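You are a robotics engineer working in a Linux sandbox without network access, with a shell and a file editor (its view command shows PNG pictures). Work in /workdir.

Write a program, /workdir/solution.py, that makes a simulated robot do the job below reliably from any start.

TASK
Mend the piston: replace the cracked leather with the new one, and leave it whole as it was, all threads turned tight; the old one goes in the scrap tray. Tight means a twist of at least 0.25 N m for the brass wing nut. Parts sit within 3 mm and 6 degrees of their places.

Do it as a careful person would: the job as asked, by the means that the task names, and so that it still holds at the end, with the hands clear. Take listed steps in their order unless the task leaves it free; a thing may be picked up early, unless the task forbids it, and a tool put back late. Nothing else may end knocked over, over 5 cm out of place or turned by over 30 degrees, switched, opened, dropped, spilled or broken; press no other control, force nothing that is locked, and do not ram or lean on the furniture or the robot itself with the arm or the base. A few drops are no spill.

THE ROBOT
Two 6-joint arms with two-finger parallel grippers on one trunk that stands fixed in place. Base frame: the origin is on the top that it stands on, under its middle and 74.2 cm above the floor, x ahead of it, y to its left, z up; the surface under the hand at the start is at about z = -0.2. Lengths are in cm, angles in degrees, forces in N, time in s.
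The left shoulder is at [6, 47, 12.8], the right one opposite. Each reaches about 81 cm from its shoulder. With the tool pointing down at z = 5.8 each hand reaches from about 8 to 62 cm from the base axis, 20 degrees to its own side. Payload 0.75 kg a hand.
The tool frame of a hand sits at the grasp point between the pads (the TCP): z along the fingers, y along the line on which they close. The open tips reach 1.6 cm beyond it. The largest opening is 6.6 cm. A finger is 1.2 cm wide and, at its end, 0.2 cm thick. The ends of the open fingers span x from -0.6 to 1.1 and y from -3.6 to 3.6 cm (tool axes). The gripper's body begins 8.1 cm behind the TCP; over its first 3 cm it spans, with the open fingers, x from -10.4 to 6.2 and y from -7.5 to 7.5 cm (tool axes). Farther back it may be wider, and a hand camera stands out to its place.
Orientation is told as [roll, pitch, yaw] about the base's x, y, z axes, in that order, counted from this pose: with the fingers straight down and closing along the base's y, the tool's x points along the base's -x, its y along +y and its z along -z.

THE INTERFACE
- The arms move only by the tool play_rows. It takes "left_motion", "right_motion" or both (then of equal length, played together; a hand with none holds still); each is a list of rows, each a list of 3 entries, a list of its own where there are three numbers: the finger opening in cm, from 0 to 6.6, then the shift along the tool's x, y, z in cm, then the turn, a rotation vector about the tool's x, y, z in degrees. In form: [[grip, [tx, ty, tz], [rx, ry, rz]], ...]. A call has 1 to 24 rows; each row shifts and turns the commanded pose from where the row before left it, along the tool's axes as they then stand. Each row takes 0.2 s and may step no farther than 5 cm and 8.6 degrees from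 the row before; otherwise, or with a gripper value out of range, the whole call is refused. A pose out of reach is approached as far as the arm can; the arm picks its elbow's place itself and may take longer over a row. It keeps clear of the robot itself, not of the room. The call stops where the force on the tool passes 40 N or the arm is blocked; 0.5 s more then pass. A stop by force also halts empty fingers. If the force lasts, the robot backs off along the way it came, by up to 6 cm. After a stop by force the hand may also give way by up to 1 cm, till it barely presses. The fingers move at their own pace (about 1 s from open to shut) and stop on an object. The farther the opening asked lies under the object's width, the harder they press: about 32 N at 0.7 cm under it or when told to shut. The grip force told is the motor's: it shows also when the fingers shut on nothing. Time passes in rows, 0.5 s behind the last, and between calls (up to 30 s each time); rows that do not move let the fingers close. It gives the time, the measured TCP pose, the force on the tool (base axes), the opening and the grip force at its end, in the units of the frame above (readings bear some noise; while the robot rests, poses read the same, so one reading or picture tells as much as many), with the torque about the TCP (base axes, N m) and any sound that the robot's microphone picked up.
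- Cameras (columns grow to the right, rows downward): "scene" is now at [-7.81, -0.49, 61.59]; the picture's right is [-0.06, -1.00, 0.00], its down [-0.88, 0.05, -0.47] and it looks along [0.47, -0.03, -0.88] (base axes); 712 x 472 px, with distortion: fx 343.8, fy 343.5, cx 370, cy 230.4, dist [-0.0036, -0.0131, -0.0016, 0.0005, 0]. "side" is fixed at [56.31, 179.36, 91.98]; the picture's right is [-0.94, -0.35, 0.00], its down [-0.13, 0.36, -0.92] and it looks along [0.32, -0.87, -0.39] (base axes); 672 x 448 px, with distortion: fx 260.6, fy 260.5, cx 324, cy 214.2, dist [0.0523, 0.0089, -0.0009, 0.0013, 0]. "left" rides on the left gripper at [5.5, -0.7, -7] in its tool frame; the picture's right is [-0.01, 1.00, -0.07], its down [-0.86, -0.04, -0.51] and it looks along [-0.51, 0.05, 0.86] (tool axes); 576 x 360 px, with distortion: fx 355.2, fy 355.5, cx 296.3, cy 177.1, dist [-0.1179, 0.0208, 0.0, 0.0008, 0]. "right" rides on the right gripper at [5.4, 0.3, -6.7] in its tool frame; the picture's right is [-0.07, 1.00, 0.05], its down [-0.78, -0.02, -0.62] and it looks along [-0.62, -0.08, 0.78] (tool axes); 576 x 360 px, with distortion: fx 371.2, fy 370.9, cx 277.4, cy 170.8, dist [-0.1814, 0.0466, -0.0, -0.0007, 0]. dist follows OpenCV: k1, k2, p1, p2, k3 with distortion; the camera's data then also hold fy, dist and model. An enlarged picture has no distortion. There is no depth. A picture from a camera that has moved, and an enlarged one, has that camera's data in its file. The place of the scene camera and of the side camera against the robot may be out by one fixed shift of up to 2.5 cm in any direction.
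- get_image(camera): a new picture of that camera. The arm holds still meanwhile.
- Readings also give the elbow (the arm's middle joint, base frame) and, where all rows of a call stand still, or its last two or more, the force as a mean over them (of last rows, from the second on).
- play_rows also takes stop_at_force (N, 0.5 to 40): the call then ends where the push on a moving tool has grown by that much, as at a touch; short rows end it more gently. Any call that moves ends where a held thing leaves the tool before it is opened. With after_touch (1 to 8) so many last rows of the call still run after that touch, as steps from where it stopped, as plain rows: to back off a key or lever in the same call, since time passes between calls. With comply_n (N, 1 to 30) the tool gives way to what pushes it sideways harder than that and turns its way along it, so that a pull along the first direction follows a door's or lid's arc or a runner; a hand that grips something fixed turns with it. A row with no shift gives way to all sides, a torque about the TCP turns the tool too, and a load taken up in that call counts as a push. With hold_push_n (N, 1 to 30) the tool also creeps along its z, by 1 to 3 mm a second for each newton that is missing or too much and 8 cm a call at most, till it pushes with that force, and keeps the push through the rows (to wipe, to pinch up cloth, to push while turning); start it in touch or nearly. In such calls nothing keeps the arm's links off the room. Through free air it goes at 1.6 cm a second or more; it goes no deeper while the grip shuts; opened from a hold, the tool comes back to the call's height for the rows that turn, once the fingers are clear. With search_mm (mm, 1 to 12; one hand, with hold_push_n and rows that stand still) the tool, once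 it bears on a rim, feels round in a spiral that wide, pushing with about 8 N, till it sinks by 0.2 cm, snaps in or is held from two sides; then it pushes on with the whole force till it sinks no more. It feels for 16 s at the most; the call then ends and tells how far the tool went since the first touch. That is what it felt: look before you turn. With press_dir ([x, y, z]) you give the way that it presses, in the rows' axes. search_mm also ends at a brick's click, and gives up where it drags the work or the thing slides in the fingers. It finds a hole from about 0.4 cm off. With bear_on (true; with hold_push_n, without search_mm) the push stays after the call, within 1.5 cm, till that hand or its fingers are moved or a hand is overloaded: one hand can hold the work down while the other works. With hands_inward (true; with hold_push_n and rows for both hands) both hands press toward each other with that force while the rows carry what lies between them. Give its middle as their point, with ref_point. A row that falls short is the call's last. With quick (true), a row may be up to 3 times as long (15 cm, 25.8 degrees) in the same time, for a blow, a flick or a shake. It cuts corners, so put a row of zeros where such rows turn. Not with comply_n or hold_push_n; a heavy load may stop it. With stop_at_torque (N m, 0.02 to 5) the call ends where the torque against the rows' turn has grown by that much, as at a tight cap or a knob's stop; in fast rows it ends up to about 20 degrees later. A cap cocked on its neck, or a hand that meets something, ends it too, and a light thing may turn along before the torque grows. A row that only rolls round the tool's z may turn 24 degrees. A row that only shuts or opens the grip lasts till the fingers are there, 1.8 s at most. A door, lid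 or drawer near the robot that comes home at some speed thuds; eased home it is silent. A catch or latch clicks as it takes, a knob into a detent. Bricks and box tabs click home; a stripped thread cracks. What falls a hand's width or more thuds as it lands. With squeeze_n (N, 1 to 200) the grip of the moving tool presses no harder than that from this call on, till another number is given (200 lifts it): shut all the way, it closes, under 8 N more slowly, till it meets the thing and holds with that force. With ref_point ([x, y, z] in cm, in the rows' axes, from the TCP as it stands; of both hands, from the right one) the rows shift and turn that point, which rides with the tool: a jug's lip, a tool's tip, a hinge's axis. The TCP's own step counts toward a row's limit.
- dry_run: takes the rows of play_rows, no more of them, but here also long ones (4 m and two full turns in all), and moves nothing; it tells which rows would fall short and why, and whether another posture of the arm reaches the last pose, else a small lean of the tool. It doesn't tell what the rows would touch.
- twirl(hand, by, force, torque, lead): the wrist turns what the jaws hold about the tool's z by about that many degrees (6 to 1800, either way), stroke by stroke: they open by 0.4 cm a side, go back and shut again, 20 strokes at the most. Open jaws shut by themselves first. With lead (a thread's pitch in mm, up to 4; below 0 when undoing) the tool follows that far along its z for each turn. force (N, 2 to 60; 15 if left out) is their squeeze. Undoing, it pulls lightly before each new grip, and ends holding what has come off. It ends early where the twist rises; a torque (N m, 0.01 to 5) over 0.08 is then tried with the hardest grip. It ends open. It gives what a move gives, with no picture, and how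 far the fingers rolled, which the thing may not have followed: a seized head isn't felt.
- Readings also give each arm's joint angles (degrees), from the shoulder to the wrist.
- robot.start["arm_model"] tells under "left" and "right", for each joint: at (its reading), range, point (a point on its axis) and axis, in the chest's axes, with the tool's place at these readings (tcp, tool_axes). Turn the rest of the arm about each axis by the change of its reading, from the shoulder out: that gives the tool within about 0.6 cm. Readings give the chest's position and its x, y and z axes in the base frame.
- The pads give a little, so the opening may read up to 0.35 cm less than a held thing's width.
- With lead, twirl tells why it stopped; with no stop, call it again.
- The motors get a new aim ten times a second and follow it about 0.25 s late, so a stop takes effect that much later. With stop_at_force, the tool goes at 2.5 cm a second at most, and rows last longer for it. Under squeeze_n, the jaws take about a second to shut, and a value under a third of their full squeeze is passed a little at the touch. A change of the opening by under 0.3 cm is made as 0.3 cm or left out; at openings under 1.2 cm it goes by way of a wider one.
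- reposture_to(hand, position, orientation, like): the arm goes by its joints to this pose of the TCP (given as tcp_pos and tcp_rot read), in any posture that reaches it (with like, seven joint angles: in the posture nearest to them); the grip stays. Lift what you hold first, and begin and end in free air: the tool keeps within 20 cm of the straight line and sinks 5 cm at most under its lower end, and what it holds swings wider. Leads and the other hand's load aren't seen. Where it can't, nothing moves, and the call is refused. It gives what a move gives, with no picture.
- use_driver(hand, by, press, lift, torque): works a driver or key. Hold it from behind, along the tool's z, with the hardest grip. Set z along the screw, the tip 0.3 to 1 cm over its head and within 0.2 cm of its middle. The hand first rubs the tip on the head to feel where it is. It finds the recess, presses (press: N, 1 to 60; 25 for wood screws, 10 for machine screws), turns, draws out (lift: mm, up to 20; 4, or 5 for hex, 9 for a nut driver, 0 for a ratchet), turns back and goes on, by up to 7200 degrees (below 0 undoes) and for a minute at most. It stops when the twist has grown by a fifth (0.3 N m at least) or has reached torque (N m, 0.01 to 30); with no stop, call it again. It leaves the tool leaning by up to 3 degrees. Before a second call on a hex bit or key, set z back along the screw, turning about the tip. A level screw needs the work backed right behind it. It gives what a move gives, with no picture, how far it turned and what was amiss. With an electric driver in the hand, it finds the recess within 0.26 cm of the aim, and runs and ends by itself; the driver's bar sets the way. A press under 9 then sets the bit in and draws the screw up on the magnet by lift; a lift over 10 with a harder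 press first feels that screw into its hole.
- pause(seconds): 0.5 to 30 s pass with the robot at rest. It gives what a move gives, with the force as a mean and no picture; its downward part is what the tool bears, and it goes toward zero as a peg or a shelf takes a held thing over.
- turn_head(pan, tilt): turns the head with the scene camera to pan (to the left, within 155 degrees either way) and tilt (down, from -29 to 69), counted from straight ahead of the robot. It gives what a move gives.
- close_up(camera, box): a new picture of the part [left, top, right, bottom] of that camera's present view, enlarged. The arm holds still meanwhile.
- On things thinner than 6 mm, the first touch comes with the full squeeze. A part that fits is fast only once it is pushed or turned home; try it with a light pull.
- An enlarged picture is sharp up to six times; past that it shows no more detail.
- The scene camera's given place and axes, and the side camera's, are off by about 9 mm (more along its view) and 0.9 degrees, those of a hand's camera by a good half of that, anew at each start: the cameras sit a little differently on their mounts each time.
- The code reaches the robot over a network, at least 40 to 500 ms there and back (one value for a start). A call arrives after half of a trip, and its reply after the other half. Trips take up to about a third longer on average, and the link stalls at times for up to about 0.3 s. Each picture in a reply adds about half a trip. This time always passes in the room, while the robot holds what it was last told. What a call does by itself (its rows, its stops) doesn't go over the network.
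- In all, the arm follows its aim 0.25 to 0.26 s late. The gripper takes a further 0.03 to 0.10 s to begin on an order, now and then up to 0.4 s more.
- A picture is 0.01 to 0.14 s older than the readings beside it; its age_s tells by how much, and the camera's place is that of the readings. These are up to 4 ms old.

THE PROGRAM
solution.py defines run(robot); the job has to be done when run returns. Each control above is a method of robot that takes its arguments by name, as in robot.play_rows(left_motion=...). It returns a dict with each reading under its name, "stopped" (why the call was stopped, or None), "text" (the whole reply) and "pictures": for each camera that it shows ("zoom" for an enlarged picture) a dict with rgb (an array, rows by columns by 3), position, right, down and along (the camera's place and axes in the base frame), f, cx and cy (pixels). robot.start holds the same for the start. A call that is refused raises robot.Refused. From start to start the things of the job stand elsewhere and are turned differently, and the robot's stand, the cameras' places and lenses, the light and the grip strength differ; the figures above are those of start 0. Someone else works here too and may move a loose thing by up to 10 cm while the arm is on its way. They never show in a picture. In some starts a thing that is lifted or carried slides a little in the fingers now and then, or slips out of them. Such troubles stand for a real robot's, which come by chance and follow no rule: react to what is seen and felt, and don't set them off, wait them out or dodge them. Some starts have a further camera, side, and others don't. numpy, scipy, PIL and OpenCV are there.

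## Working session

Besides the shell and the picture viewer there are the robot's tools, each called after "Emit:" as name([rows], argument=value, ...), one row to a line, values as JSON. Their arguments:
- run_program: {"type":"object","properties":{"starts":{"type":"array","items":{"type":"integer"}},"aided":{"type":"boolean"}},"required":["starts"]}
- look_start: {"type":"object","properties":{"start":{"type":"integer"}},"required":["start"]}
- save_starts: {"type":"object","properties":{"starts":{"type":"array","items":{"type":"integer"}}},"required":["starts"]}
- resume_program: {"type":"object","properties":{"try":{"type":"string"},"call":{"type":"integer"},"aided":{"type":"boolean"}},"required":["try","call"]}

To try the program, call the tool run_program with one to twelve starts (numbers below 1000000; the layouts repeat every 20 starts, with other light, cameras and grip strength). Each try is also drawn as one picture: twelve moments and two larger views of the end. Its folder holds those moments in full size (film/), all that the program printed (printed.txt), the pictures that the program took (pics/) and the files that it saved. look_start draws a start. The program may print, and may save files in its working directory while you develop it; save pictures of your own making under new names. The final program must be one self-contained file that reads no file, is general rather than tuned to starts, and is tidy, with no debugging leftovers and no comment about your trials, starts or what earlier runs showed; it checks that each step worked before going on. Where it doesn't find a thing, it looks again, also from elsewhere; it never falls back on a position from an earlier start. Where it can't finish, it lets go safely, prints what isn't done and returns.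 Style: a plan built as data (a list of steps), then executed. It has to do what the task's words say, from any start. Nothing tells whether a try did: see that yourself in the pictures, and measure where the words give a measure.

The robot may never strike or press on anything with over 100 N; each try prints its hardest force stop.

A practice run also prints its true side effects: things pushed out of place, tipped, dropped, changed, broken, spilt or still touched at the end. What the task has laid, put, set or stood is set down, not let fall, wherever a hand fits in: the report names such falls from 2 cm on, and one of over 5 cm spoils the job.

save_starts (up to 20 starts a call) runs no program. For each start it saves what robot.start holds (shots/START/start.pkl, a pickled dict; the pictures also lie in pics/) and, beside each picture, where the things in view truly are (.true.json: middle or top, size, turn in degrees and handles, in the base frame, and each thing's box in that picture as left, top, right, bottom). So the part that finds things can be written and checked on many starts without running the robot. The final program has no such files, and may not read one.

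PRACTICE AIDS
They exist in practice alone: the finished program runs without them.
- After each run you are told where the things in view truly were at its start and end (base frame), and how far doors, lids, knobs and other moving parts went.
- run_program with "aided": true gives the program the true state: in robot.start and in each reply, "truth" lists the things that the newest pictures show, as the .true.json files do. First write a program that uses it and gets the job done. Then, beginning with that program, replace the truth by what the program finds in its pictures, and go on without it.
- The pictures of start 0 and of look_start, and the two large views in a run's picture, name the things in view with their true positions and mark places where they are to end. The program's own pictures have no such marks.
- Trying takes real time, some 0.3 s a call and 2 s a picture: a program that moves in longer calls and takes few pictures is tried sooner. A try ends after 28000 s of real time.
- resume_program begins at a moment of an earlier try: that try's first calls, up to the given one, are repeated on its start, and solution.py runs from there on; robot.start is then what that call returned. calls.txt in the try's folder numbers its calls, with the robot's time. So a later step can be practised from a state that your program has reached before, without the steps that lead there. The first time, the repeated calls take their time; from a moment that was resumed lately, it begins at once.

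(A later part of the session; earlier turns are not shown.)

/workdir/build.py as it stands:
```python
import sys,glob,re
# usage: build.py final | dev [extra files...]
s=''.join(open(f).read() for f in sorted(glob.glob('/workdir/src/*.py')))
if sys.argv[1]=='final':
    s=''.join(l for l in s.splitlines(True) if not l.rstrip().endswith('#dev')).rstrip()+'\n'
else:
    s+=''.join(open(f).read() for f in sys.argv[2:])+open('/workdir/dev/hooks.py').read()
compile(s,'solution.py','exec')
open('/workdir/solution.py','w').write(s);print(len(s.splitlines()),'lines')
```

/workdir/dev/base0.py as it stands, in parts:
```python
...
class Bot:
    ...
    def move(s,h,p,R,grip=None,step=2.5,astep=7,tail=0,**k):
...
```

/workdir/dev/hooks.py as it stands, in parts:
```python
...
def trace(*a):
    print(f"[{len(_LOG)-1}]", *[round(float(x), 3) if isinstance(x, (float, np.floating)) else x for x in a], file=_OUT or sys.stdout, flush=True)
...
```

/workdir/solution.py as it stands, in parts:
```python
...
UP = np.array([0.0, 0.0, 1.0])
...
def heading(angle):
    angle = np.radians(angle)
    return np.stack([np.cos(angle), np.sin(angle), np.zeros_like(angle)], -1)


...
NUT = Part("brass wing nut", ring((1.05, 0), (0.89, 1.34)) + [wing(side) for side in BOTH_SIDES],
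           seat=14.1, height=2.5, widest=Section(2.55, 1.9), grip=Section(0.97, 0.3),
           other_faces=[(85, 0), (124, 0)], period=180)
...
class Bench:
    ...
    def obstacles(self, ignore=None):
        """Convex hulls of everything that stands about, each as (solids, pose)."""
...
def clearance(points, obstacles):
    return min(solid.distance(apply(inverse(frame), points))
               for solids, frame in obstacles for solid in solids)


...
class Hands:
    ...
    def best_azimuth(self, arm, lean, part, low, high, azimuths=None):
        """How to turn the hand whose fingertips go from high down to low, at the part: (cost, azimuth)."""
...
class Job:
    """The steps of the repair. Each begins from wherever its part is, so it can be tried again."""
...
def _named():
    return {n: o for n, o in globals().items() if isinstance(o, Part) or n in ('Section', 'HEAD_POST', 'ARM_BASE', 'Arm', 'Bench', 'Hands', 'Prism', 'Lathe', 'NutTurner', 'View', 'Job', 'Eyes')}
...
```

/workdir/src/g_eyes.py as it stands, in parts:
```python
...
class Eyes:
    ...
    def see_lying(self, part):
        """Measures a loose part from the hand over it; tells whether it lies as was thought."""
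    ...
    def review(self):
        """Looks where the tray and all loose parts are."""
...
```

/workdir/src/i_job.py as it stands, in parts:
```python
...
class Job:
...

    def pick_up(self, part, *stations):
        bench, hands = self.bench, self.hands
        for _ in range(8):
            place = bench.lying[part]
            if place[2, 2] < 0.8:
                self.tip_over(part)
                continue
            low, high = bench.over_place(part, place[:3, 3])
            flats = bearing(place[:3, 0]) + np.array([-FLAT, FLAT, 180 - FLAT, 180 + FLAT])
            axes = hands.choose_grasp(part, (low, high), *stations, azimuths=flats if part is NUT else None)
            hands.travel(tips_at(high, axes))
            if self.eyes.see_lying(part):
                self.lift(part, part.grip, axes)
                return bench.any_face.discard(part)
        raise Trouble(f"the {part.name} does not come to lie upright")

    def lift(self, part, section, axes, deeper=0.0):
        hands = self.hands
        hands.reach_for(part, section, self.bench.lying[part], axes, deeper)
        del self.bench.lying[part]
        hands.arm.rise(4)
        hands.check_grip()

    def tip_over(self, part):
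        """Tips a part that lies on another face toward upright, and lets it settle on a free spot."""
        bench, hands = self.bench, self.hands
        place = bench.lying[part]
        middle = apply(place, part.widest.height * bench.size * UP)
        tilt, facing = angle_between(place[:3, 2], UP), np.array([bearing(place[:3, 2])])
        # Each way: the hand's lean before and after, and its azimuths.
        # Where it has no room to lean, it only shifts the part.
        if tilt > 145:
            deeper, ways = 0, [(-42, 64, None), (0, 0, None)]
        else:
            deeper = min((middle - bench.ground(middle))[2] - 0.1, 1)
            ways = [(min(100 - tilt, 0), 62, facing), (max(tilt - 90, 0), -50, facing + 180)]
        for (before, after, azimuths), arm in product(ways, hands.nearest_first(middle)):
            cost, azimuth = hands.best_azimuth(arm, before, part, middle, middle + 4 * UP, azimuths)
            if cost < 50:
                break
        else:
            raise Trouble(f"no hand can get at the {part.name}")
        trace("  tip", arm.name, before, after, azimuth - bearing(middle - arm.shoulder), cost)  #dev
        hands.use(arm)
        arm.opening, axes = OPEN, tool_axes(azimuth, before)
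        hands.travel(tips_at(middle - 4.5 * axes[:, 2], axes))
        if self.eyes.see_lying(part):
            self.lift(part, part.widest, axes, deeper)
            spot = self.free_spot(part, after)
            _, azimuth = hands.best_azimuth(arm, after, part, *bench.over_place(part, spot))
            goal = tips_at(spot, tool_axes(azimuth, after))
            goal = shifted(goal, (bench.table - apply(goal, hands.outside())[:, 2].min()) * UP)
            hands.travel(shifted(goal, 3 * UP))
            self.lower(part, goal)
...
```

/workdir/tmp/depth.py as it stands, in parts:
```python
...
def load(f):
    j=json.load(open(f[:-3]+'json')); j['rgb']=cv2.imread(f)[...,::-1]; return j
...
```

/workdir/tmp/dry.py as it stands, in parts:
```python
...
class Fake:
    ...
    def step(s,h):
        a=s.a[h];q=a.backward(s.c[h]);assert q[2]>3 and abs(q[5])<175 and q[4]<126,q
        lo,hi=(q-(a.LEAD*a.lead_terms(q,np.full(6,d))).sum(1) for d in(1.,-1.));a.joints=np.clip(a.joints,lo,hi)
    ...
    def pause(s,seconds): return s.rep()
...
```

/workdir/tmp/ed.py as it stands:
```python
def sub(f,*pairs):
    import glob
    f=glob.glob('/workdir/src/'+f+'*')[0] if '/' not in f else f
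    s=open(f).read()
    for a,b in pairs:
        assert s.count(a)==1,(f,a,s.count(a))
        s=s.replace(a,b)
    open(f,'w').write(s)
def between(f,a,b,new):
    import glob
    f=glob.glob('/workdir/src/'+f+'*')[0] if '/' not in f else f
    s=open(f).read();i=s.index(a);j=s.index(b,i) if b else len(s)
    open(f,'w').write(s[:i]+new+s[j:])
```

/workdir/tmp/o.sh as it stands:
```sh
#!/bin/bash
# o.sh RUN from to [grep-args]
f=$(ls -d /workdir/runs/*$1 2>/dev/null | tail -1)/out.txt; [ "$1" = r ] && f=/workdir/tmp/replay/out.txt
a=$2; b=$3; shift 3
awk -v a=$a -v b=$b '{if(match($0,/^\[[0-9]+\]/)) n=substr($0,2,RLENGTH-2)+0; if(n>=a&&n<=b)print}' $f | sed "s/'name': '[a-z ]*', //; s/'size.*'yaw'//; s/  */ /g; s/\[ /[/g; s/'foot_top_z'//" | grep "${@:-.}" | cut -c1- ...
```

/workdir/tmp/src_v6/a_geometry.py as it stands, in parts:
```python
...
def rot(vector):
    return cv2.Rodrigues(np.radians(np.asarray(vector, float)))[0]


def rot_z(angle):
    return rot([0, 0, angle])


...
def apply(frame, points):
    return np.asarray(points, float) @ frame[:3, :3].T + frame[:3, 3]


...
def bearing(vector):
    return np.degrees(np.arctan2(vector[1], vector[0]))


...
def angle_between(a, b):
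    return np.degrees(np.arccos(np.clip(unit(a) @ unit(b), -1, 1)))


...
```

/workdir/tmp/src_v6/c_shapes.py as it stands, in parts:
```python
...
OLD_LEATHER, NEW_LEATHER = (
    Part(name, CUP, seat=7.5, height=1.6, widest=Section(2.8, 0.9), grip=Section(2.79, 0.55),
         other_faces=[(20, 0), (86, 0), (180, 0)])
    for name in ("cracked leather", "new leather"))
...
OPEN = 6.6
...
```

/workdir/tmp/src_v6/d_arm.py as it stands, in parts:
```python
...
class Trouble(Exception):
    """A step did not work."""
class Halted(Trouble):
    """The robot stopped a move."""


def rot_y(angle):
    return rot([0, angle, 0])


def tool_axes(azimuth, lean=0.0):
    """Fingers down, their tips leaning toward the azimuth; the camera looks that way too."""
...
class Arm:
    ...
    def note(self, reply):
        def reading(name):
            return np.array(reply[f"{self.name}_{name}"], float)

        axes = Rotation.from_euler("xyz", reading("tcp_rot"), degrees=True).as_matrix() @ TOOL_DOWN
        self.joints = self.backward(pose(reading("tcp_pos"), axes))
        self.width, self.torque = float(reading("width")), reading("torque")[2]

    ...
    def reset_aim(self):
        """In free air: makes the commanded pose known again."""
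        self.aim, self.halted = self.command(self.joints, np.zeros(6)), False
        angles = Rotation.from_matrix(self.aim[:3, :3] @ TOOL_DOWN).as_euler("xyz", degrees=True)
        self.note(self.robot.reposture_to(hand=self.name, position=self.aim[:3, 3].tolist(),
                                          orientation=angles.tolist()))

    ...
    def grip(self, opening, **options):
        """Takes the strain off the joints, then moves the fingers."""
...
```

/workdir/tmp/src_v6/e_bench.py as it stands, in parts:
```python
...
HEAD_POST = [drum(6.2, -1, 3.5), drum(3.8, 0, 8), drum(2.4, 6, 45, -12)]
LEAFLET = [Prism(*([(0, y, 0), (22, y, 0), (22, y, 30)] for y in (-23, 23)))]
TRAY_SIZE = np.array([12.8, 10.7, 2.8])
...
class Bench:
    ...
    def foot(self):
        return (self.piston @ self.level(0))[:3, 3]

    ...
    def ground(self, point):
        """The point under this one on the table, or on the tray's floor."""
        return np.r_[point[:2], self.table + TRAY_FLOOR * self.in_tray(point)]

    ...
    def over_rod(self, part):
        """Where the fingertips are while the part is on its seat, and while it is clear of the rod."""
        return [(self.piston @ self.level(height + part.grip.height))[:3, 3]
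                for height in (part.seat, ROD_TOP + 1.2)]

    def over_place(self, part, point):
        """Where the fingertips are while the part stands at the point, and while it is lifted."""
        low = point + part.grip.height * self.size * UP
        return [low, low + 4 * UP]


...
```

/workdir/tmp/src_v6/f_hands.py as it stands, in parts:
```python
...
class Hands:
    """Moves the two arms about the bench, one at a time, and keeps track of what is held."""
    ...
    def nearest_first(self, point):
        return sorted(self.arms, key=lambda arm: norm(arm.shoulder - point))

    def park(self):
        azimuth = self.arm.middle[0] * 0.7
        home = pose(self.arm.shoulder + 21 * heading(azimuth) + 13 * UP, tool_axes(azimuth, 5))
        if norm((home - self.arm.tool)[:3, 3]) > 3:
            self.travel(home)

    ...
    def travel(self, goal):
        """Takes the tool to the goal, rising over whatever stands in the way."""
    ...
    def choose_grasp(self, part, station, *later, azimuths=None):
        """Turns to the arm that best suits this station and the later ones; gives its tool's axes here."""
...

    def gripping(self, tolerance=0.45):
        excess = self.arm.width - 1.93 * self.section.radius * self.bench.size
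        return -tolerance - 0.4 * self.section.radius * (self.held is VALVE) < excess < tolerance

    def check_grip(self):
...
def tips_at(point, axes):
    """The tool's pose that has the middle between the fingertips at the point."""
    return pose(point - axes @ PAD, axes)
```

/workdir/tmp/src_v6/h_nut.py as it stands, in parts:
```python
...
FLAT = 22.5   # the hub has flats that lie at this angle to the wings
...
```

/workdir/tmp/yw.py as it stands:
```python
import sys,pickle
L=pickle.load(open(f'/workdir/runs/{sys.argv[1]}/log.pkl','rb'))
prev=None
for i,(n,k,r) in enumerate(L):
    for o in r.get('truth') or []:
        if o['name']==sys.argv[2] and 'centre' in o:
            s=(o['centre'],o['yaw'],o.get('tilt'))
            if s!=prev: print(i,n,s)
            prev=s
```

```bash
cd /workdir && for s in 85 89 94; do echo == $s; grep -A14 "STEP 8" runs/049_start$s/out.txt | grep -v "free\|travel" | cut -c1-140; done; echo; grep -B6 -A1 "TROUBLE" runs/049_start88/out.txt | grep -v "free\|travel" | cut -c1-140; python tmp/yw.py 049_start92 "piston leaflet"; grep -h clinging runs/049_*/out.txt | cut -d' ' -f5 | tr '\n' ' '
```

```text
== 85
[159] STEP 8 take_out_of brass follower cracked leather 323.8
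[159]   grasp right 0 0.0 11.096
[161]   rod 0.622 611 [ 0.    0.01  0.03  0.19 -0.08 -0.12]
[162]    settle 0 [ 0.59  0.04 -0.56 -0.03  0.03  0.16]
[164]   gripped brass follower 1.898 [ 0.01 -0.04  1.63] 17.6
[165] STOPPED play_rows stopped in row 7 (right hand): the held thing left the tool; the commanded pose is now the measured one
[165]     lifted [ 0.16 -0.01 12.57] w 0.97 F [0.1, 1.8, 3.4] T 0.02 spin 0 t 340.8
[165] TROUBLE the brass follower is not in the fingers
[171] leaflet 0.35 [46.5   7.73 -0.17] -14.0
[171] tray 0.533 [ 25.81 -22.01  -0.17] 78.979 [13.49 10.54  2.63]
== 89
[156] STEP 8 take_out_of brass follower cracked leather 313.8
[156]   grasp right 0 0.0 6.721
[158]   rod 0.622 748 [-0.07  0.09 -0.07 -0.05 -0.05 -0.21]
[160]    settle 1 [-0.27  0.05 -0.7  -0.27 -0.31 -0.07]
[162]   gripped brass follower 1.858 [ 0.14 -0.07  1.62] 18.9
[163]     lifted [ 0.28 -0.1  18.36] w 3.5 F [1.8, 2.2, 0.2] T 0.0 spin 2 t 333.3
[164] STOPPED play_rows stopped in row 7 (right hand): the held thing left the tool; the commanded pose is now the measured one
[164] NOTE play_rows {'heard': 'thud'}
[164] TROUBLE stopped in row 7 (right hand): the held thing left the tool; the commanded pose is now the measured one
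== 94
[162] STEP 8 take_out_of brass follower cracked leather 358.8
[162]   grasp left 0 0.0 11.25
[164]   rod 0.618 671 [-0.01 -0.03  0.   -0.05 -0.05  0.31]
[165]    settle 0 [0.08 0.31 0.9  0.04 0.1  0.04]
[167]   gripped brass follower 1.874 [0.05 0.02 1.93] 17.6
[168]     lifted [ 0.03 -0.08 18.29] w 4.03 F [-2.5, 4.2, -5.5] T -0.02 spin -2 t 377.5
[169] STOPPED play_rows stopped in row 16 (left hand): the held thing left the tool; the commanded pose is now the measured one
[169] TROUBLE stopped in row 16 (left hand): the held thing left the tool; the commanded pose is now the measured one
[174] leaflet 0.322 [45.05 -6.58 -0.42] -2.0

[245]    settle 1 [0.69 0.34 0.46 0.12 0.52 0.16]
[246] STOPPED play_rows stopped in row 10 (left hand): the held thing left the tool; the commanded pose is now the measured one
[246]     enter 0.6 0.25 [ 0.01 -0.06] [-0.04  0.08 15.92] w 0.02 F [1.1, -2.2, 1.1] T 0.0 spin 0 t 565.7
[247]     enter 1.2 0.48 [0.12 0.  ] [-0.1  -0.03 15.57] w 0.0 F [0.3, -0.7, -1.3] T -0.01 spin -1 t 568.2
[250] TROUBLE the red rubber valve is not in the fingers
0 start ([52.4, -5.0, 13.4], -89.0, 0)
209 play_rows ([52.5, -5.0, 13.4], -89.0, 0)
210 play_rows ([52.5, -4.9, 13.4], -89.0, 0)
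0.096 0.112 0.151 0.081 0.18 0.139 0.083 0.149 0.168 0.136 0.178 0.097 
```

```bash
cd /workdir && bash tmp/o.sh 049_start92 205 212 | cut -c1-130; grep leaflet runs/049_start92/out.txt | head -3; python - <<'E'
import pickle
L=pickle.load(open('/workdir/runs/049_start92/log.pkl','rb'))
for i in range(206,213):
    n,k,r=L[i]; print(i,n,r.get('left_tcp_pos'),r.get('right_tcp_pos'),r.get('right_tcp_rot'),r.get('left_force'),r.get('right_force'))
print([o for o in L[0][2]['truth'] if 'leaflet' in o['name']])
E
cat dev/x_drop.py | head -50; cat dev/x_flip.py; cat tmp/resume.py
```

```text
[205] free right False 65.896 39.883 44.853 1.112 94.475 -0.518 0.007 0.145 -6.145 -0.026 5.92 0.063 -0.028 -0.397 -0.837 0.066 0.
[206] rod 0.659 491 [0.06 -0.01 0.1 -0.15 0. -0.28]
[206] on rod new leather 0.784 [0. -0.01 0.02 -0.01 -0.25 -0. ] 125.0
[206] STEP 11 mount brass follower 463.0
[206] grasp right 0 0.0 12.299
[206] travel [39.86 -32.88 6.14] 5 0.0 -0.2 2.423
[207] free right False 22.159 20.963 99.079 1.276 59.565 -0.688 0.0 3.22 7.739 0.0 -10.997 -0.0 0.089 -0.155 -0.035 0.031 -0.257 -
[208] lying brass follower 0.63 [0.04 -0.01 -0.06] -0.17 tilt 0.483 0
[209] free right False 22.292 25.326 101.646 1.257 52.632 -0.671 0.033 1.817 0.988 0.004 -2.9 -0.016 -0.046 -0.17 0.204 0.054 -0.5
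[209] settle 0 [-0.22 0.14 0.07 0.03 0.29 -0.01]
[210] gripped brass follower 1.81 [-0.02 -0.03 1.65] 19.5
[211] free right False 22.13 21.382 99.012 1.278 59.414 -0.721 -0.0 -3.215 -2.268 0.001 5.51 -0.002 0.07 -2.28 -0.858 0.013 0.36 -
[211] travel [25.92 -1.63 19.31] 4 0.0 -0.2 0.6
[212] free right False 65.51 40.652 43.026 1.806 96.187 4.407 7.975 4.79 -7.843 0.089 2.976 0.931 0.141 -0.828 -0.448 -0.001 0.14 
[8] leaflet 0.35 [40.77 -7.08  0.  ] 2.0
[29] leaflet 0.349 [42.   -4.75 -1.07] 0.0
[190] leaflet 0.35 [42.   -4.75 -1.07] 0.0
206 get_image None None None None None
207 play_rows [20.96, 31.43, 25.65] [40.17, -32.68, 6.37] [1.1, -0.4, 22.2] [0.2, -0.6, 0.9] [0.5, -0.9, 2.6]
208 get_image None None None None None
209 play_rows [20.96, 31.43, 25.65] [40.28, -32.58, 2.43] [1.0, -0.4, 22.2] [1.5, -0.4, 0.6] [0.5, 0.8, 1.8]
210 play_rows [20.96, 31.43, 25.65] [40.29, -32.63, 2.35] [1.0, -0.5, 22.2] [0.7, -0.9, 0.4] [1.1, -0.6, 0.1]
211 play_rows [20.96, 31.43, 25.65] [40.22, -32.68, 6.13] [1.1, -0.2, 22.2] [-0.6, 0.0, 0.8] [1.2, -0.7, -6.6]
212 play_rows [20.96, 31.43, 25.65] [26.07, -1.44, 19.34] [1.8, 0.0, 61.3] [0.4, -0.1, 0.4] [-2.6, -5.9, -4.1]
[{'name': 'piston leaflet', 'centre': [52.4, -5.0, 13.4], 'size': [45.5, 20.9, 28.7], 'yaw': -89.0, 'tilt': 0, 'foot_top_z': [-0.9, 27.8]}]

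def _x(self, part):
    bench,hands=self.bench,self.hands
    rng=np.random.default_rng(int(last('clock')))
    alive=[NUT,SPACER,GUARD,VALVE,FOLLOWER,NEW_LEATHER]
    for rep in range(7):
        for part in list(alive):
            try:
                self.pick_up(part)
                arm=hands.arm
                spot=self.free_spot(part)
                az=bearing(spot-arm.shoulder); d=heading(rng.uniform(0,360)); h=rng.uniform(12,18)
                a=hands.carrying(pose(spot+h*UP-8*d),az); b=shifted(a,4*d); c=shifted(a,12*d)
                hands.travel(a)
                rows=[r for j in arm.line(c,2.5) for r in arm.rows_to(arm.command(j,np.zeros(6)))]
                for r in rows[2:]: r[0]=min(arm.width+1.0,6.6)
                arm.opening=rows[-1][0]; hands.held=None
                with suppress(Halted): arm.play(rows)
                hands.park(); self.eyes.overview()
                o=truth_of(part.name)
                trace("DROP",part.name,h,o['tilt'],np.array(o['centre'])-spot)
                bench.lying[part]=pose([*o['centre'][:2],bench.table],rot_z(o['yaw']))
                if o['tilt']>8 and not (part is SPACER and o['tilt']>172): alive.remove(part)
            except Trouble as t:
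                trace("TROUBLE",part.name,t)
                with suppress(Trouble):
                    self.back_off()
                    if hands.held: self.lay_aside(hands.held)
    raise SystemExit
PLAN[8]=Step("x",_x,(VALVE,))

def _x(self, part):
    bench,hands=self.bench,self.hands
    for a in hands.arms: a.note(self.robot.pause(seconds=0.5)); a.reset_aim()
    bench.any_face=set(PARTS)-{OLD_LEATHER}
    for p,xy in _WHERE.items():
        bench.lying[[q for q in PARTS if q.name==p][0]]=pose([xy[0],xy[1],bench.table])
    self.eyes.review()
    self.scrap(OLD_LEATHER)
PLAN[8]=Step("x",_x,(VALVE,))
_WHERE={}
_WHERE={'new leather': [3.3, 22.1], 'brass follower': [18.1, 24.7], 'red rubber valve': [25.6, 8.5], 'steel valve guard': [32.4, 14.9], 'white spacer': [21.1, 18.0], 'brass wing nut': [27.3, 17.2]}
# resume.py RUN STEP : writes dev/resume.py
import sys,glob,base64
run=glob.glob(f'/workdir/runs/*{sys.argv[1]}')[-1]
open('/workdir/dev/resume.py','w').write(f"_RESUME=({sys.argv[2]},{base64.b64encode(open(f'{run}/state_{sys.argv[2]}.pkl','rb').read())!r})\n")
print([l for l in open(run+'/out.txt') if f'STEP {sys.argv[2]} ' in l])
```

View /workdir/runs/049_start95/film.png

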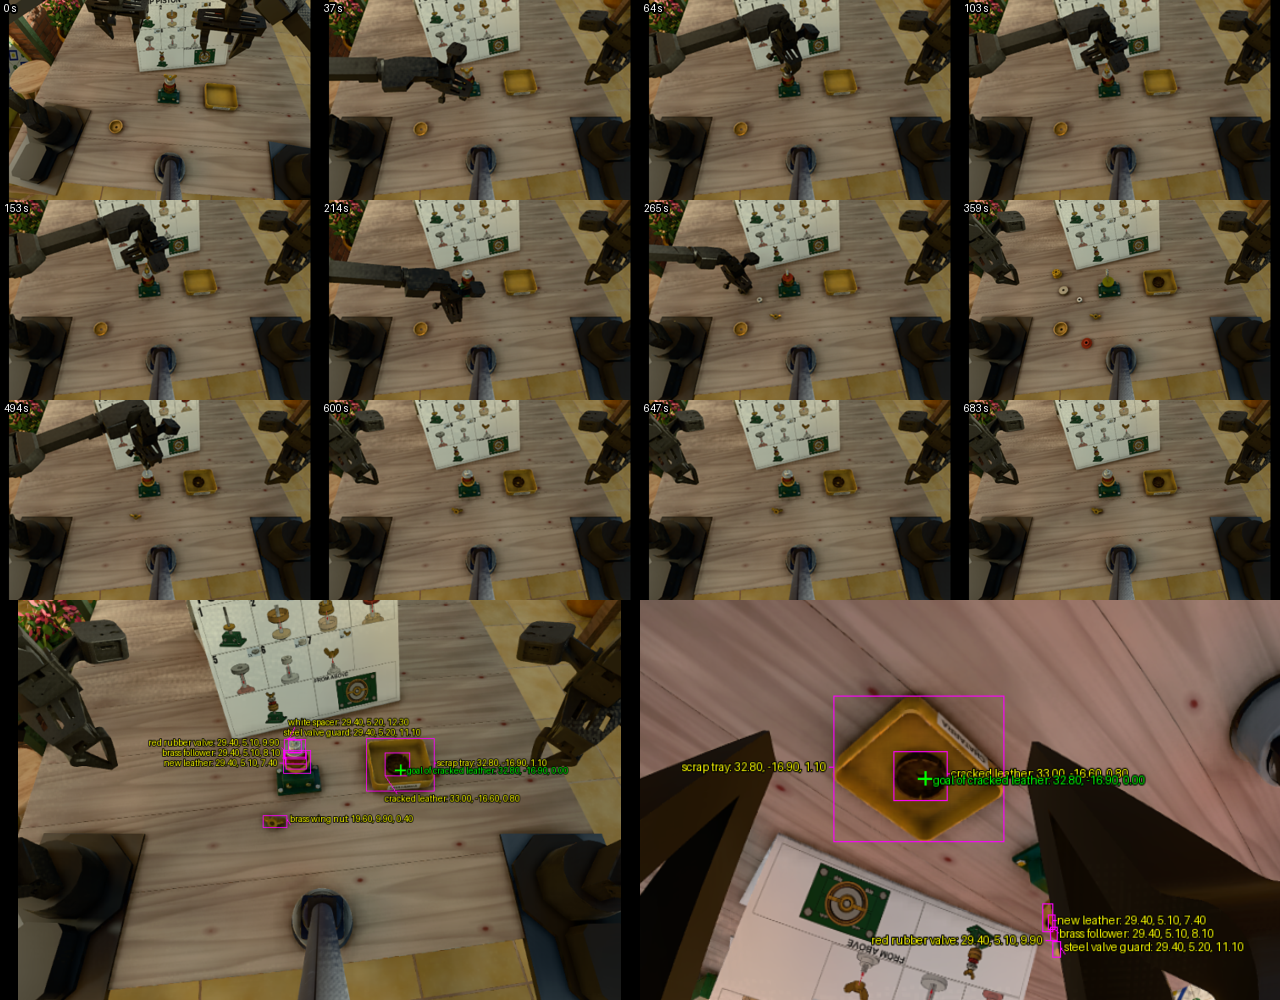

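```bash
cd /workdir && cat > tmp/leaf.py <<'E'
import glob,re,pickle,numpy as np
for d in sorted(glob.glob('/workdir/runs/04[379]_start*')):
    L=pickle.load(open(d+'/log.pkl','rb'))
    o=[o for n,k,r in L for o in (r.get('truth') or []) if 'leaflet' in o['name'] and 'centre' in o]
    if not o: continue
    mv=np.array(o[-1]['centre'])-o[0]['centre']; o=o[0]
    res=[]
    for m in list(re.finditer(r'leaflet [\d.]+ \[(.*?)\] ([-\d.]+)',open(d+'/out.txt').read()))[1:2]:
        p=np.array(m[1].split(),float); a=np.radians(float(m[2])); R=np.array([[np.cos(a),np.sin(a)],[-np.sin(a),np.cos(a)]])
        b=np.radians(o['yaw']+90); f=np.array([np.cos(b),np.sin(b)]); s=np.array([-f[1],f[0]])
        c=np.array(o['centre'][:2])-f*o['size'][1]/2
        res=[(R@(c+k*s*o['size'][0]/2-p[:2])).round(1).tolist() for k in (-1,1)]
    print(d[-7:],o['size'],res,mv.round(1) if abs(mv).max()>0 else '')
E
python tmp/leaf.py
```

```text
start61 [43.2, 19.8, 27.3] [[-0.4, -21.5], [-1.1, 21.7]] 
start62 [39.5, 18.1, 24.9] [[-0.4, -22.2], [-1.1, 17.3]] 
start63 [39.2, 18.0, 24.7] [[0.2, -17.1], [0.2, 22.1]] 
start64 [39.1, 17.9, 24.7] [[-0.1, -16.9], [-0.1, 22.2]] 
start65 [45.3, 20.8, 28.6] [[0.0, -22.4], [-0.7, 22.9]] 
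start66 [45.2, 20.7, 28.6] [[-0.9, -22.8], [-0.9, 22.4]] 
start67 [40.1, 18.4, 25.3] [[0.2, -22.6], [-0.5, 17.5]] 
start68 [40.1, 18.4, 25.4] [[-0.2, -23.3], [-0.9, 16.8]] 
start69 [40.8, 18.7, 25.8] [[-0.1, -19.1], [-1.5, 21.7]] 
start70 [41.8, 19.2, 26.4] [[0.7, -20.0], [-0.1, 21.8]] 
start71 [39.6, 18.2, 25.0] [[-0.6, -22.0], [-0.6, 17.6]] 
start72 [45.5, 20.9, 28.7] [[-0.7, -22.1], [0.1, 23.4]] 
start73 [43.9, 20.1, 27.8] [[0.4, -22.1], [0.4, 21.8]] 
start74 [39.8, 18.3, 25.2] [[-0.0, -21.0], [-0.7, 18.8]] 
start75 [42.5, 19.5, 26.9] [[-0.3, -20.5], [-1.1, 22.0]] 
start76 [44.5, 20.4, 28.1] [[-1.0, -22.7], [-0.2, 21.8]] 
start77 [44.2, 20.3, 27.9] [[0.3, -22.5], [-0.5, 21.7]] 
start78 [39.9, 18.3, 25.2] [[0.2, -17.8], [0.2, 22.1]] 
start79 [44.4, 20.4, 28.1] [[0.0, -22.5], [-0.7, 21.9]] 
start80 [43.4, 19.9, 27.4] [[-1.4, -21.8], [-0.7, 21.6]] 
start81 [43.2, 19.8, 27.3] [[-0.1, -21.2], [-0.9, 22.0]] 
start82 [39.5, 18.1, 24.9] [[-0.6, -21.9], [-1.3, 17.6]] 
start83 [39.2, 18.0, 24.7] [[0.2, -17.1], [0.2, 22.1]] 
start84 [39.1, 17.9, 24.7] [[0.2, -16.9], [0.2, 22.2]] 
start85 [45.3, 20.8, 28.6] [[0.0, -22.6], [-0.7, 22.7]] 
start86 [45.2, 20.7, 28.6] [[-0.9, -22.8], [-0.9, 22.4]] 
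start87 [40.1, 18.4, 25.3] [[0.2, -22.3], [-0.5, 17.8]] 
start88 [40.1, 18.4, 25.4] [[-0.2, -22.3], [-0.9, 17.8]] 
start89 [40.8, 18.7, 25.8] [[-0.7, -18.7], [-0.7, 22.1]] 
start90 [41.8, 19.2, 26.4] [[0.4, -20.0], [-0.3, 21.8]] 
start91 [39.6, 18.2, 25.0] [[-0.4, -22.2], [-0.4, 17.4]] 
start92 [45.5, 20.9, 28.7] [[0.3, -23.2], [-0.4, 22.3]] [0.1 0.1 0. ]
start93 [43.9, 20.1, 27.8] [[0.6, -22.1], [0.6, 21.8]] 
start94 [39.8, 18.3, 25.2] [[-0.0, -17.5], [-0.7, 22.3]] 
start95 [42.5, 19.5, 26.9] [[-1.0, -20.3], [-0.3, 22.2]] 
start96 [44.5, 20.4, 28.1] [[-1.0, -22.4], [-0.2, 22.1]] 
```

```bash
cd /workdir && cat > tmp/st.py <<'E'
import sys,pickle,io,glob,importlib.util
sys.path.insert(0,'/workdir')
import solution as S
from solution import *
S.trace=lambda *a:None
def load(run,k):
    job=Job.__new__(Job); N={**S._named(),'robot':None,'job':job}
    class U(pickle.Unpickler):
        def persistent_load(s,n): return N.get(n)
    job.__dict__.update(U(open(glob.glob(f'/workdir/runs/*{run}')[-1]+f'/state_{k}.pkl','rb')).load())
    return job
E
cat > tmp/cover.py <<'E'
from st import *
import collections
for run in sys.argv[1:]:
    job=load(run,15); bench,hands=job.bench,job.hands; rng=np.random.default_rng(0); C=collections.Counter(); bad=[]
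    part=NUT; tilt=124
    while sum(C.values())<150:
        p=bench.foot+rng.uniform(4,22)*heading(rng.uniform(0,360))
        if clearance(p[None]+.5*UP,bench.obstacles(part))<1.5: continue
        middle=p+0.6*UP; f=np.array([rng.uniform(0,360)])
        def ok(ways): return any(hands.best_azimuth(arm,b,part,middle,middle+4*UP,az)[0]<50 for b,az in ways for arm in hands.arms)
        if ok([(-24,f),(34,f+180)]): k='direct'
        elif ok([(0,f+[0,180])]): k='shift0'
        elif ok([(l,f+[0,180]) for l in (15,-15,30,-30,45,-45)]): k='shiftlean'
        elif ok([(l,f+[0,180]+d) for l in (0,15,-15,30,-30,45,-45) for d in (20,-20)]): k='shift20'
        elif ok([(l,f+[90,270]) for l in (0,15,30,45)]): k='across'
        elif ok([(l,None) for l in (0,15,30,45)]): k='any'
        else: k='none'; bad.append((p-bench.foot)[:2].round(0).tolist())
        C[k]+=1
    print(run,dict(C),bad)
E
cd tmp; time python cover.py 049_start95 049_start91 049_start88
```

```text
049_start95 {'direct': 100, 'shift0': 26, 'shift20': 9, 'shiftlean': 14, 'across': 1} []
049_start91 {'direct': 74, 'shift0': 34, 'shift20': 15, 'shiftlean': 12, 'any': 9, 'across': 4, 'none': 2} [[6.0, -3.0], [6.0, 0.0]]
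049_start88 {'direct': 96, 'shift0': 29, 'shift20': 6, 'across': 3, 'none': 5, 'any': 2, 'shiftlean': 9} [[8.0, 3.0], [7.0, -2.0], [7.0, -1.0], [7.0, 3.0], [5.0, 0.0]]
real	0m24.602s
user	0m24.594s
sys	0m0.088s
```

```bash
cd /workdir/tmp && cat > e_shift.py <<'E'
from ed import *
between('i_', '    def pick_up(self', '    def lift(self', '''    def pick_up(self, part, *stations):
        bench, hands = self.bench, self.hands
        for _ in range(10):
            place = bench.lying[part]
            if place[2, 2] < 0.8:
                self.tip_over(part)
                continue
            low, high = bench.over_place(part, place[:3, 3])
            flats = bearing(place[:3, 0]) + np.array([-FLAT, FLAT, 180 - FLAT, 180 + FLAT])
            try:
                axes = hands.choose_grasp(part, (low, high), *stations, azimuths=flats if part is NUT else None)
            except NoRoom:
                self.shift(part)
                continue
            hands.travel(tips_at(high, axes))
            if self.eyes.see_lying(part):
                self.lift(part, part.grip, axes)
                return bench.any_face.discard(part)
        raise Trouble(f"the {part.name} does not come to lie upright and within reach")

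''')
between('i_', '    def tip_over(self', '        trace("  tip"', '''    def tip_over(self, part):
        """Tips a part that lies on another face toward upright."""
        axis = self.bench.lying[part][:3, 2]
        tilt, facing, ways = angle_between(axis, UP), np.array([bearing(axis)]), []
        for lean in (max(tilt - 95, 0), 0, 20, -20, 40, -40):
            ways += [(-lean, 62, facing), (lean, -50, facing + 180)]
        self.shift(part, [(-42, 64, None)] if tilt > 145 else ways)

    def shift(self, part, ways=()):
        """Takes a loose part to a free spot and lets it settle there. Each way gives the hand's lean
        before and after, and its azimuths. Where there is room for none, the part is not tipped."""
        bench, hands = self.bench, self.hands
        place = bench.lying[part]
        middle = apply(place, part.widest.height * bench.size * UP)
        deeper = min((middle - bench.ground(middle))[2] - 0.1, 1) if place[2, 2] > -0.8 else 0
        ways = [*ways, *((lean, lean, None) for lean in (0, 15, 30, 42))]
        for (before, after, azimuths), arm in product(ways, hands.nearest_first(middle)):
            cost, azimuth = hands.best_azimuth(arm, before, part, middle, middle + 4 * UP, azimuths)
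            if cost < 50:
                break
        else:
            raise NoRoom(part)
''')
sub('f_', ('''            raise Trouble(f"no hand can get at the {part.name}")
''', '''            raise NoRoom(part)
'''), ('''    def gripping(self, tolerance=0.45):
''', '''    def gripping(self, tolerance=0.45):
        if self.section is self.held.widest:  # it may lie any way between the fingers
            return self.arm.width > 0.8
'''))
sub('d_', ('''def rot_y(angle):
    return rot([0, angle, 0])


''', ''), ('''    """The robot stopped a move."""
''', '''    """The robot stopped a move."""


class NoRoom(Trouble):
    def __init__(self, part):
        super().__init__(f"no hand can get at the {part.name}")
'''))
sub('a_', ('def rot_z(angle):', '''def rot_y(angle):
    return rot([0, angle, 0])


def rot_z(angle):'''))
sub('e_', ('for y in (-23, 23)', 'for y in (-24.5, 24.5)'))
E
python e_shift.py; cd ..; python build.py dev; cat > tmp/cover2.py <<'E'
from st import *
import collections
S.Hands.use=lambda s,a:None
for run in sys.argv[1:]:
  for part,k in ((NUT,15),(NEW_LEATHER,10)):
    job=load(run,k); bench,hands=job.bench,job.hands
    print(run,part.name,bench.foot.round(0))
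    for x in range(52,-9,-4):
        s=''
        for y in range(36,-37,-3):
            p=np.array([x,y,bench.table])
            if clearance(p[None]+.3*UP,bench.obstacles(part))<(1.2 if part is NUT else 2.5): s+='#'; continue
            low,high=bench.over_place(part,p); flats=np.random.uniform(0,180)+np.array([-FLAT, FLAT, 180 - FLAT, 180 + FLAT])
            try: hands.choose_grasp(part,(low,high),bench.over_rod(part),azimuths=flats if part is NUT else None); s+='.'
            except NoRoom:
                m=p+part.widest.height*UP
                s+='s' if any(hands.best_azimuth(a,l,part,m,m+4*UP)[0]<50 for l in (0,15,30,42) for a in hands.arms) else 'X'
        print('%3d'%x,s)
E
cd tmp; python cover2.py 049_start88 047_start81 > cov.txt; pr -4 -t -w 140 -l 17 cov.txt
```

```text
2026 lines
049_start88 brass wing nut [27.	 3 049_start88 new leather [27.	 3. - 047_start81 brass wing nut [31. -0 047_start81 new leather [31. -0. -
 52 ################.........	    52 #################........       52 ........#########........	  52 ......###########........
 48 #################........	    48 #################........       48 ..............##.........	  48 ............#####.#..###.
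 44 #################........	    44 #################........       44 .........................	  44 .................###.###.
 40 #################........	    40 #################........       40 .........................	  40 ..................#...##.
 36 .################........	    36 #################........       36 ..........#####...####...	  36 ..........#####...######.
 32 ..........sXs....#####...	    32 .........#####...######..       32 ..........#####...#####..	  32 ..........#####..#######.
 28 .........#####...#####...	    28 ..###.##.#####...######..       28 ..........#####...#####..	  28 ..........#####..#######.
 24 .........#####...#####...	    24 ..###.##.#####..#######..       24 ..................#####..	  24 .................######..
 20 .................#####...	    20 ...#.#..........######...       20 ........................s	  20 ............####.#.......
 16 #s......................#	    16 ##..###.###............##       16 #.......................#	  16 ##..........#######....##
 12 #.......................#	    12 ##..###.###............##       12 #s.....................s#	  12 ##.............##......##
  8 #s..........s...........#	     8 ##....##...###.........##      	8 #..........s...........s#	   8 ##.........###.###.....##
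  4 #s........#####........X#	     4 ##...####.#####........##      	4 #s........#####........s#	   4 ##........#####.#......##
  0 #s.......s#####.........#	     0 ##........#####........##      	0 #.........#####.........#	   0 ##........#####........##
 -4 #.........#####.........#	    -4 ##........#####........##       -4 #s........#####.........#	  -4 ##........#####........##
 -8 .........................	    -8 ##.........###.........##       -8 ............X............	  -8 ...........###...........
```

```bash
cd /workdir && cat > dev/x_after.py <<'E'

_att = Job.attempt; _once = []
def _att2(self, step):
    if not _once:
        _once.append(1)
        for a in self.hands.arms: a.note(self.robot.pause(seconds=0.5)); a.reset_aim(); a.grip(OPEN)
        for self.hands.arm in self.hands.arms: self.hands.park()
        self.bench.any_face.add(step.parts[0])
        self.eyes.review()
    return _att(self, step)
Job.attempt = _att2
E
python tmp/resume.py 049_start95 15; python build.py dev dev/resume.py dev/x_after.py
```

```text
['[254] STEP 15 fasten brass wing nut 506.5\n']
2038 lines
```

Emit:
resume_program(try="049_start95", call=264, aided=true)

```text
start 95: the program ran to its end; ended at 749 s after 89 calls; force stops 0; side effects: pp nut is still touched; picture: runs/050_start95/film.png
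truly, at the start (base frame, cm): new leather middle [11.6, 23.3, 0.3], turned -178.0 degrees; brass follower middle [29.4, 5.1, 8.1], turned -83.0 degrees; red rubber valve middle [29.4, 5.1, 9.9], turned -83.0 degrees; steel valve guard middle [29.4, 5.1, 11.1], turned -83.0 degrees; white spacer middle [29.4, 5.1, 12.3], turned -83.0 degrees; brass wing nut middle [29.4, 5.1, 14.0], turned -83.0 degrees; cracked leather middle [29.4, 5.1, 7.4], turned -83.0 degrees; scrap tray top [32.8, -16.9, 0.0], turned -85.0 degrees; scrap tray middle [32.8, -16.9, 1.1], turned -85.0 degrees; piston leaflet middle [56.0, 3.5, 13.0], turned -73.0 degrees
truly, at the end (base frame, cm): new leather middle [29.4, 5.1, 7.4], turned -163.0 degrees; brass follower middle [29.4, 5.1, 8.1], turned -82.0 degrees; red rubber valve middle [29.4, 5.1, 9.9], turned -92.0 degrees; steel valve guard middle [29.4, 5.2, 11.1], turned -84.0 degrees; white spacer middle [29.4, 5.2, 12.3], turned -98.0 degrees; brass wing nut middle [18.9, 31.2, 24.5], turned 55.0 degrees; cracked leather middle [33.0, -16.6, 0.8], turned -101.0 degrees; scrap tray top [32.8, -16.9, 0.0], turned -85.0 degrees; scrap tray middle [32.8, -16.9, 1.1], turned -85.0 degrees
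screw the wing nut on tight: something is in the way of the brass wing nut
screw the wing nut on tight: the place is out of reach
screw the wing nut on tight: something is in the way of the brass wing nut
screw the wing nut on tight: something is in the way of the brass wing nut
screw the wing nut on tight: something is in the way of the brass wing nut
Not done: screw the wing nut on tight; check that the cracked leather is still in the tray; take the hands away
```

```bash
cd /workdir && bash tmp/o.sh 050_start95 0 70 | grep -E "tip |gripped|lying|TROUBLE|down|grasp|enter|NOTE" | cut -c1-120
```

```text
[15] tip left 0 -50 -119.429 15.079
[19] lying brass wing nut 0.498 [-0.06 0.17 -0.11] 1.439 tilt 122.983 124
[21] gripped brass wing nut 2.481 [-0.04 -0.33 1.96] 31.7
[25] down -0.04 [18.18 20.87 2.72] w 4.64 F [-0.4, 3.9, 1.0] T -0.05 spin 8 t 591.8
[35] tip left -29.228 62 160.509 20.079
[38] lying brass wing nut 0.551 [-0.06 0.36 -0.07] 1.503 tilt 124.124 124
[53] gripped brass wing nut 2.481 [-0.13 -0.24 1.77] 32.1
[56] NOTE play_rows {'the left wrist leant on something, up to 19 N': ''}
[57] NOTE play_rows {'the left wrist leant on something, up to 43 N': '', 'hardest press of base, trunk or arm so far': 
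[57] down 3.82 [15.29 -8.95 6.95] w 4.64 F [0.2, -0.4, 0.1] T 0.08 spin 121 t 676.4
[57] TROUBLE something is in the way of the brass wing nut
[58] NOTE reposture_to {'hardest press of base, trunk or arm so far': '42 N', 'stops so far': 1}
[59] NOTE play_rows {'hardest press of base, trunk or arm so far': '42 N', 'stops so far': 1}
[60] NOTE play_rows {'hardest press of base, trunk or arm so far': '42 N', 'stops so far': 1}
[62] TROUBLE the place is out of reach
[65] NOTE play_rows {'hardest press of base, trunk or arm so far': '42 N', 'stops so far': 1}
[66] NOTE play_rows {'hardest press of base, trunk or arm so far': '42 N', 'stops so far': 1}
[68] NOTE play_rows {'hardest press of base, trunk or arm so far': '42 N', 'stops so far': 1}
[68] down 4.59 [46.95 33.4 6.47] w 4.61 F [1.0, 0.5, 1.4] T -0.11 spin 143 t 698.4
[68] TROUBLE something is in the way of the brass wing nut
[69] NOTE reposture_to {'hardest press of base, trunk or arm so far': '42 N', 'stops so far': 1}
[70] NOTE play_rows {'hardest press of base, trunk or arm so far': '42 N', 'stops so far': 1}
```

```bash
cd /workdir; bash tmp/o.sh 050_start95 14 70 | grep -vE "free|search|faces|shade|leaflet|tray|NOTE" | cut -c1-150; python tmp/yw.py 050_start95 "brass wing nut" | head -20; sed -n '/def tip_over/,/def hover/p' src/i_job.py
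```

```text
[15] tip left 0 -50 -119.429 15.079
[16] travel [19.98 10.06 5.92] 1 0.0 -0.2 1.624
[19] lying brass wing nut 0.498 [-0.06 0.17 -0.11] 1.439 tilt 122.983 124
[20] settle 0 [-0.44 -0.31 0.51 -0. -0.07 0.12]
[21] gripped brass wing nut 2.481 [-0.04 -0.33 1.96] 31.7
[22] travel [17.17 18.06 5.63] 2 0.0 -0.2 1.652
[25] down -0.04 [18.18 20.87 2.72] w 4.64 F [-0.4, 3.9, 1.0] T -0.05 spin 8 t 591.8
[27] travel [19.79 31.15 25.8 ] 1 0.0 -0.09 1.514
[35] tip left -29.228 62 160.509 20.079
[35] travel [16.83 23.52 5.02] 1 0.0 -0.2 1.016
[38] lying brass wing nut 0.551 [-0.06 0.36 -0.07] 1.503 tilt 124.124 124
[42] off path [-0.19 0.26 0.03 1.65 -0.09 -1.63]
[52] settle 11 [1.17 -1.22 2.25 0.32 0.47 -0.36]
[53] gripped brass wing nut 2.481 [-0.13 -0.24 1.77] 32.1
[54] travel [14.98 -6.73 6.03] 4 0.0 -0.132 1.896
[57] STOPPED play_rows stopped in row 10 (left hand): the arm was blocked (hand on something outside); the commanded pose is now the measured one
[57] down 3.82 [15.29 -8.95 6.95] w 4.64 F [0.2, -0.4, 0.1] T 0.08 spin 121 t 676.4
[57] TROUBLE something is in the way of the brass wing nut
[58] travel [19.79 31.15 25.8 ] 2 0.0 -0.025 1.885
[62] TROUBLE the place is out of reach
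[64] travel [44.48 32.8 5.28] 3 0.0 -0.2 -2.032
[67] hold 0.528 [-0.22 -0.15 0.07 -5.22 4.85 -2.03] 0.999 tips in part [0.04 -0.24 1.69] tilt 7.299 8 2
[68] STOPPED play_rows stopped in row 5 (left hand): the force on the tool changed by as much as was asked; the commanded pose now lies on the row's l
[68] down 4.59 [46.95 33.4 6.47] w 4.61 F [1.0, 0.5, 1.4] T -0.11 spin 143 t 698.4
[68] TROUBLE something is in the way of the brass wing nut
[69] travel [19.79 31.15 25.8 ] 4 0.0 -0.2 -1.555
0 start ([19.6, 9.9, 0.4], 81.0, 124)
21 play_rows ([19.6, 9.8, 0.4], 80.0, 124)
22 play_rows ([19.6, 9.9, 4.4], 81.0, 123)
23 play_rows ([16.9, 18.2, 5.3], -174.0, 75)
24 play_rows ([16.9, 18.2, 5.2], -174.0, 75)
25 play_rows ([16.9, 18.2, 2.2], -174.0, 74)
26 play_rows ([16.8, 19.5, 0.4], -176.0, 124)
53 play_rows ([16.9, 19.5, 0.4], -177.0, 123)
54 play_rows ([16.9, 19.8, 4.3], -177.0, 123)
55 play_rows ([14.6, 5.6, 18.5], 65.0, 95)
56 play_rows ([14.2, -7.7, 6.1], -51.0, 27)
57 play_rows ([14.4, -8.4, 6.1], -51.0, 27)
59 play_rows ([19.0, 29.2, 24.0], 37.0, 84)
60 play_rows ([19.1, 31.4, 24.5], 43.0, 84)
62 close_up ([19.1, 31.5, 24.5], 43.0, 84)
65 play_rows ([43.3, 30.8, 11.8], -24.0, 8)
66 play_rows ([43.8, 31.0, 5.6], -23.0, 8)
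68 play_rows ([43.8, 31.0, 5.5], -24.0, 7)
70 play_rows ([21.5, 27.7, 21.9], 26.0, 88)
71 play_rows ([19.0, 31.3, 24.4], 47.0, 83)
    def tip_over(self, part):
        """Tips a part that lies on another face toward upright."""
        axis = self.bench.lying[part][:3, 2]
        tilt, facing, ways = angle_between(axis, UP), np.array([bearing(axis)]), []
        for lean in (max(tilt - 95, 0), 0, 20, -20, 40, -40):
            ways += [(-lean, 62, facing), (lean, -50, facing + 180)]
        self.shift(part, [(-42, 64, None)] if tilt > 145 else ways)

    def shift(self, part, ways=()):
        """Takes a loose part to a free spot and lets it settle there. Each way gives the hand's lean
        before and after, and its azimuths. Where there is room for none, the part is not tipped."""
        bench, hands = self.bench, self.hands
        place = bench.lying[part]
        middle = apply(place, part.widest.height * bench.size * UP)
        deeper = min((middle - bench.ground(middle))[2] - 0.1, 1) if place[2, 2] > -0.8 else 0
        ways = [*ways, *((lean, lean, None) for lean in (0, 15, 30, 42))]
        for (before, after, azimuths), arm in product(ways, hands.nearest_first(middle)):
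            cost, azimuth = hands.best_azimuth(arm, before, part, middle, middle + 4 * UP, azimuths)
            if cost < 50:
                break
        else:
            raise NoRoom(part)
        trace("  tip", arm.name, before, after, azimuth - bearing(middle - arm.shoulder), cost)  #dev
        hands.use(arm)
        arm.opening, axes = OPEN, tool_axes(azimuth, before)
        hands.travel(tips_at(middle - 4.5 * axes[:, 2], axes))
        if self.eyes.see_lying(part):
            self.lift(part, part.widest, axes, deeper)
            spot = self.free_spot(part, after)
            _, azimuth = hands.best_azimuth(arm, after, part, *bench.over_place(part, spot))
            goal = tips_at(spot, tool_axes(azimuth, after))
            goal = shifted(goal, (bench.table - apply(goal, hands.outside())[:, 2].min()) * UP)
            hands.travel(shifted(goal, 3 * UP))
            self.lower(part, goal)
            hands.park()
            self.eyes.find(part)

    # Putting.

    def free_spot(self, part, lean):
        """A bare place on the table, with room round it, for the held part."""
        bench, hands = self.bench, self.hands
        obstacles, choices = bench.obstacles(), []
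        for point in lattice(np.arange(5.0, 45, 1.5), np.arange(-33.0, 34, 1.5), [bench.table]):
            away = norm((point - hands.arm.shoulder)[:2]) - 20 * np.sin(np.radians(lean))
            if 21 < away < 46 and norm(point - bench.tray_floor) > 8:
                room = clearance(point[None] + 0.5 * UP, obstacles) - part.radius
                from_rod = norm(point - bench.foot)
                crowding = max(6 - room, 0) ** 2 + 0.3 * max(14 - min(from_rod, norm(point)), 0) ** 2
                choices.append((crowding + 0.1 * from_rod + 0.1 * max(25 - away, 0) ** 2, point))
        best = (np.inf, None)
        for cost, point in sorted(choices, key=first):
            if cost + 2 < best[0]:
                cost += hands.best_azimuth(hands.arm, lean, part, *bench.over_place(part, point))[0]
                best = min(best, (cost, point), key=first)
        if best[1] is None:
            raise Trouble(f"there is no free spot for the {part.name}")
        return best[1]

    def hover(self, point):
```

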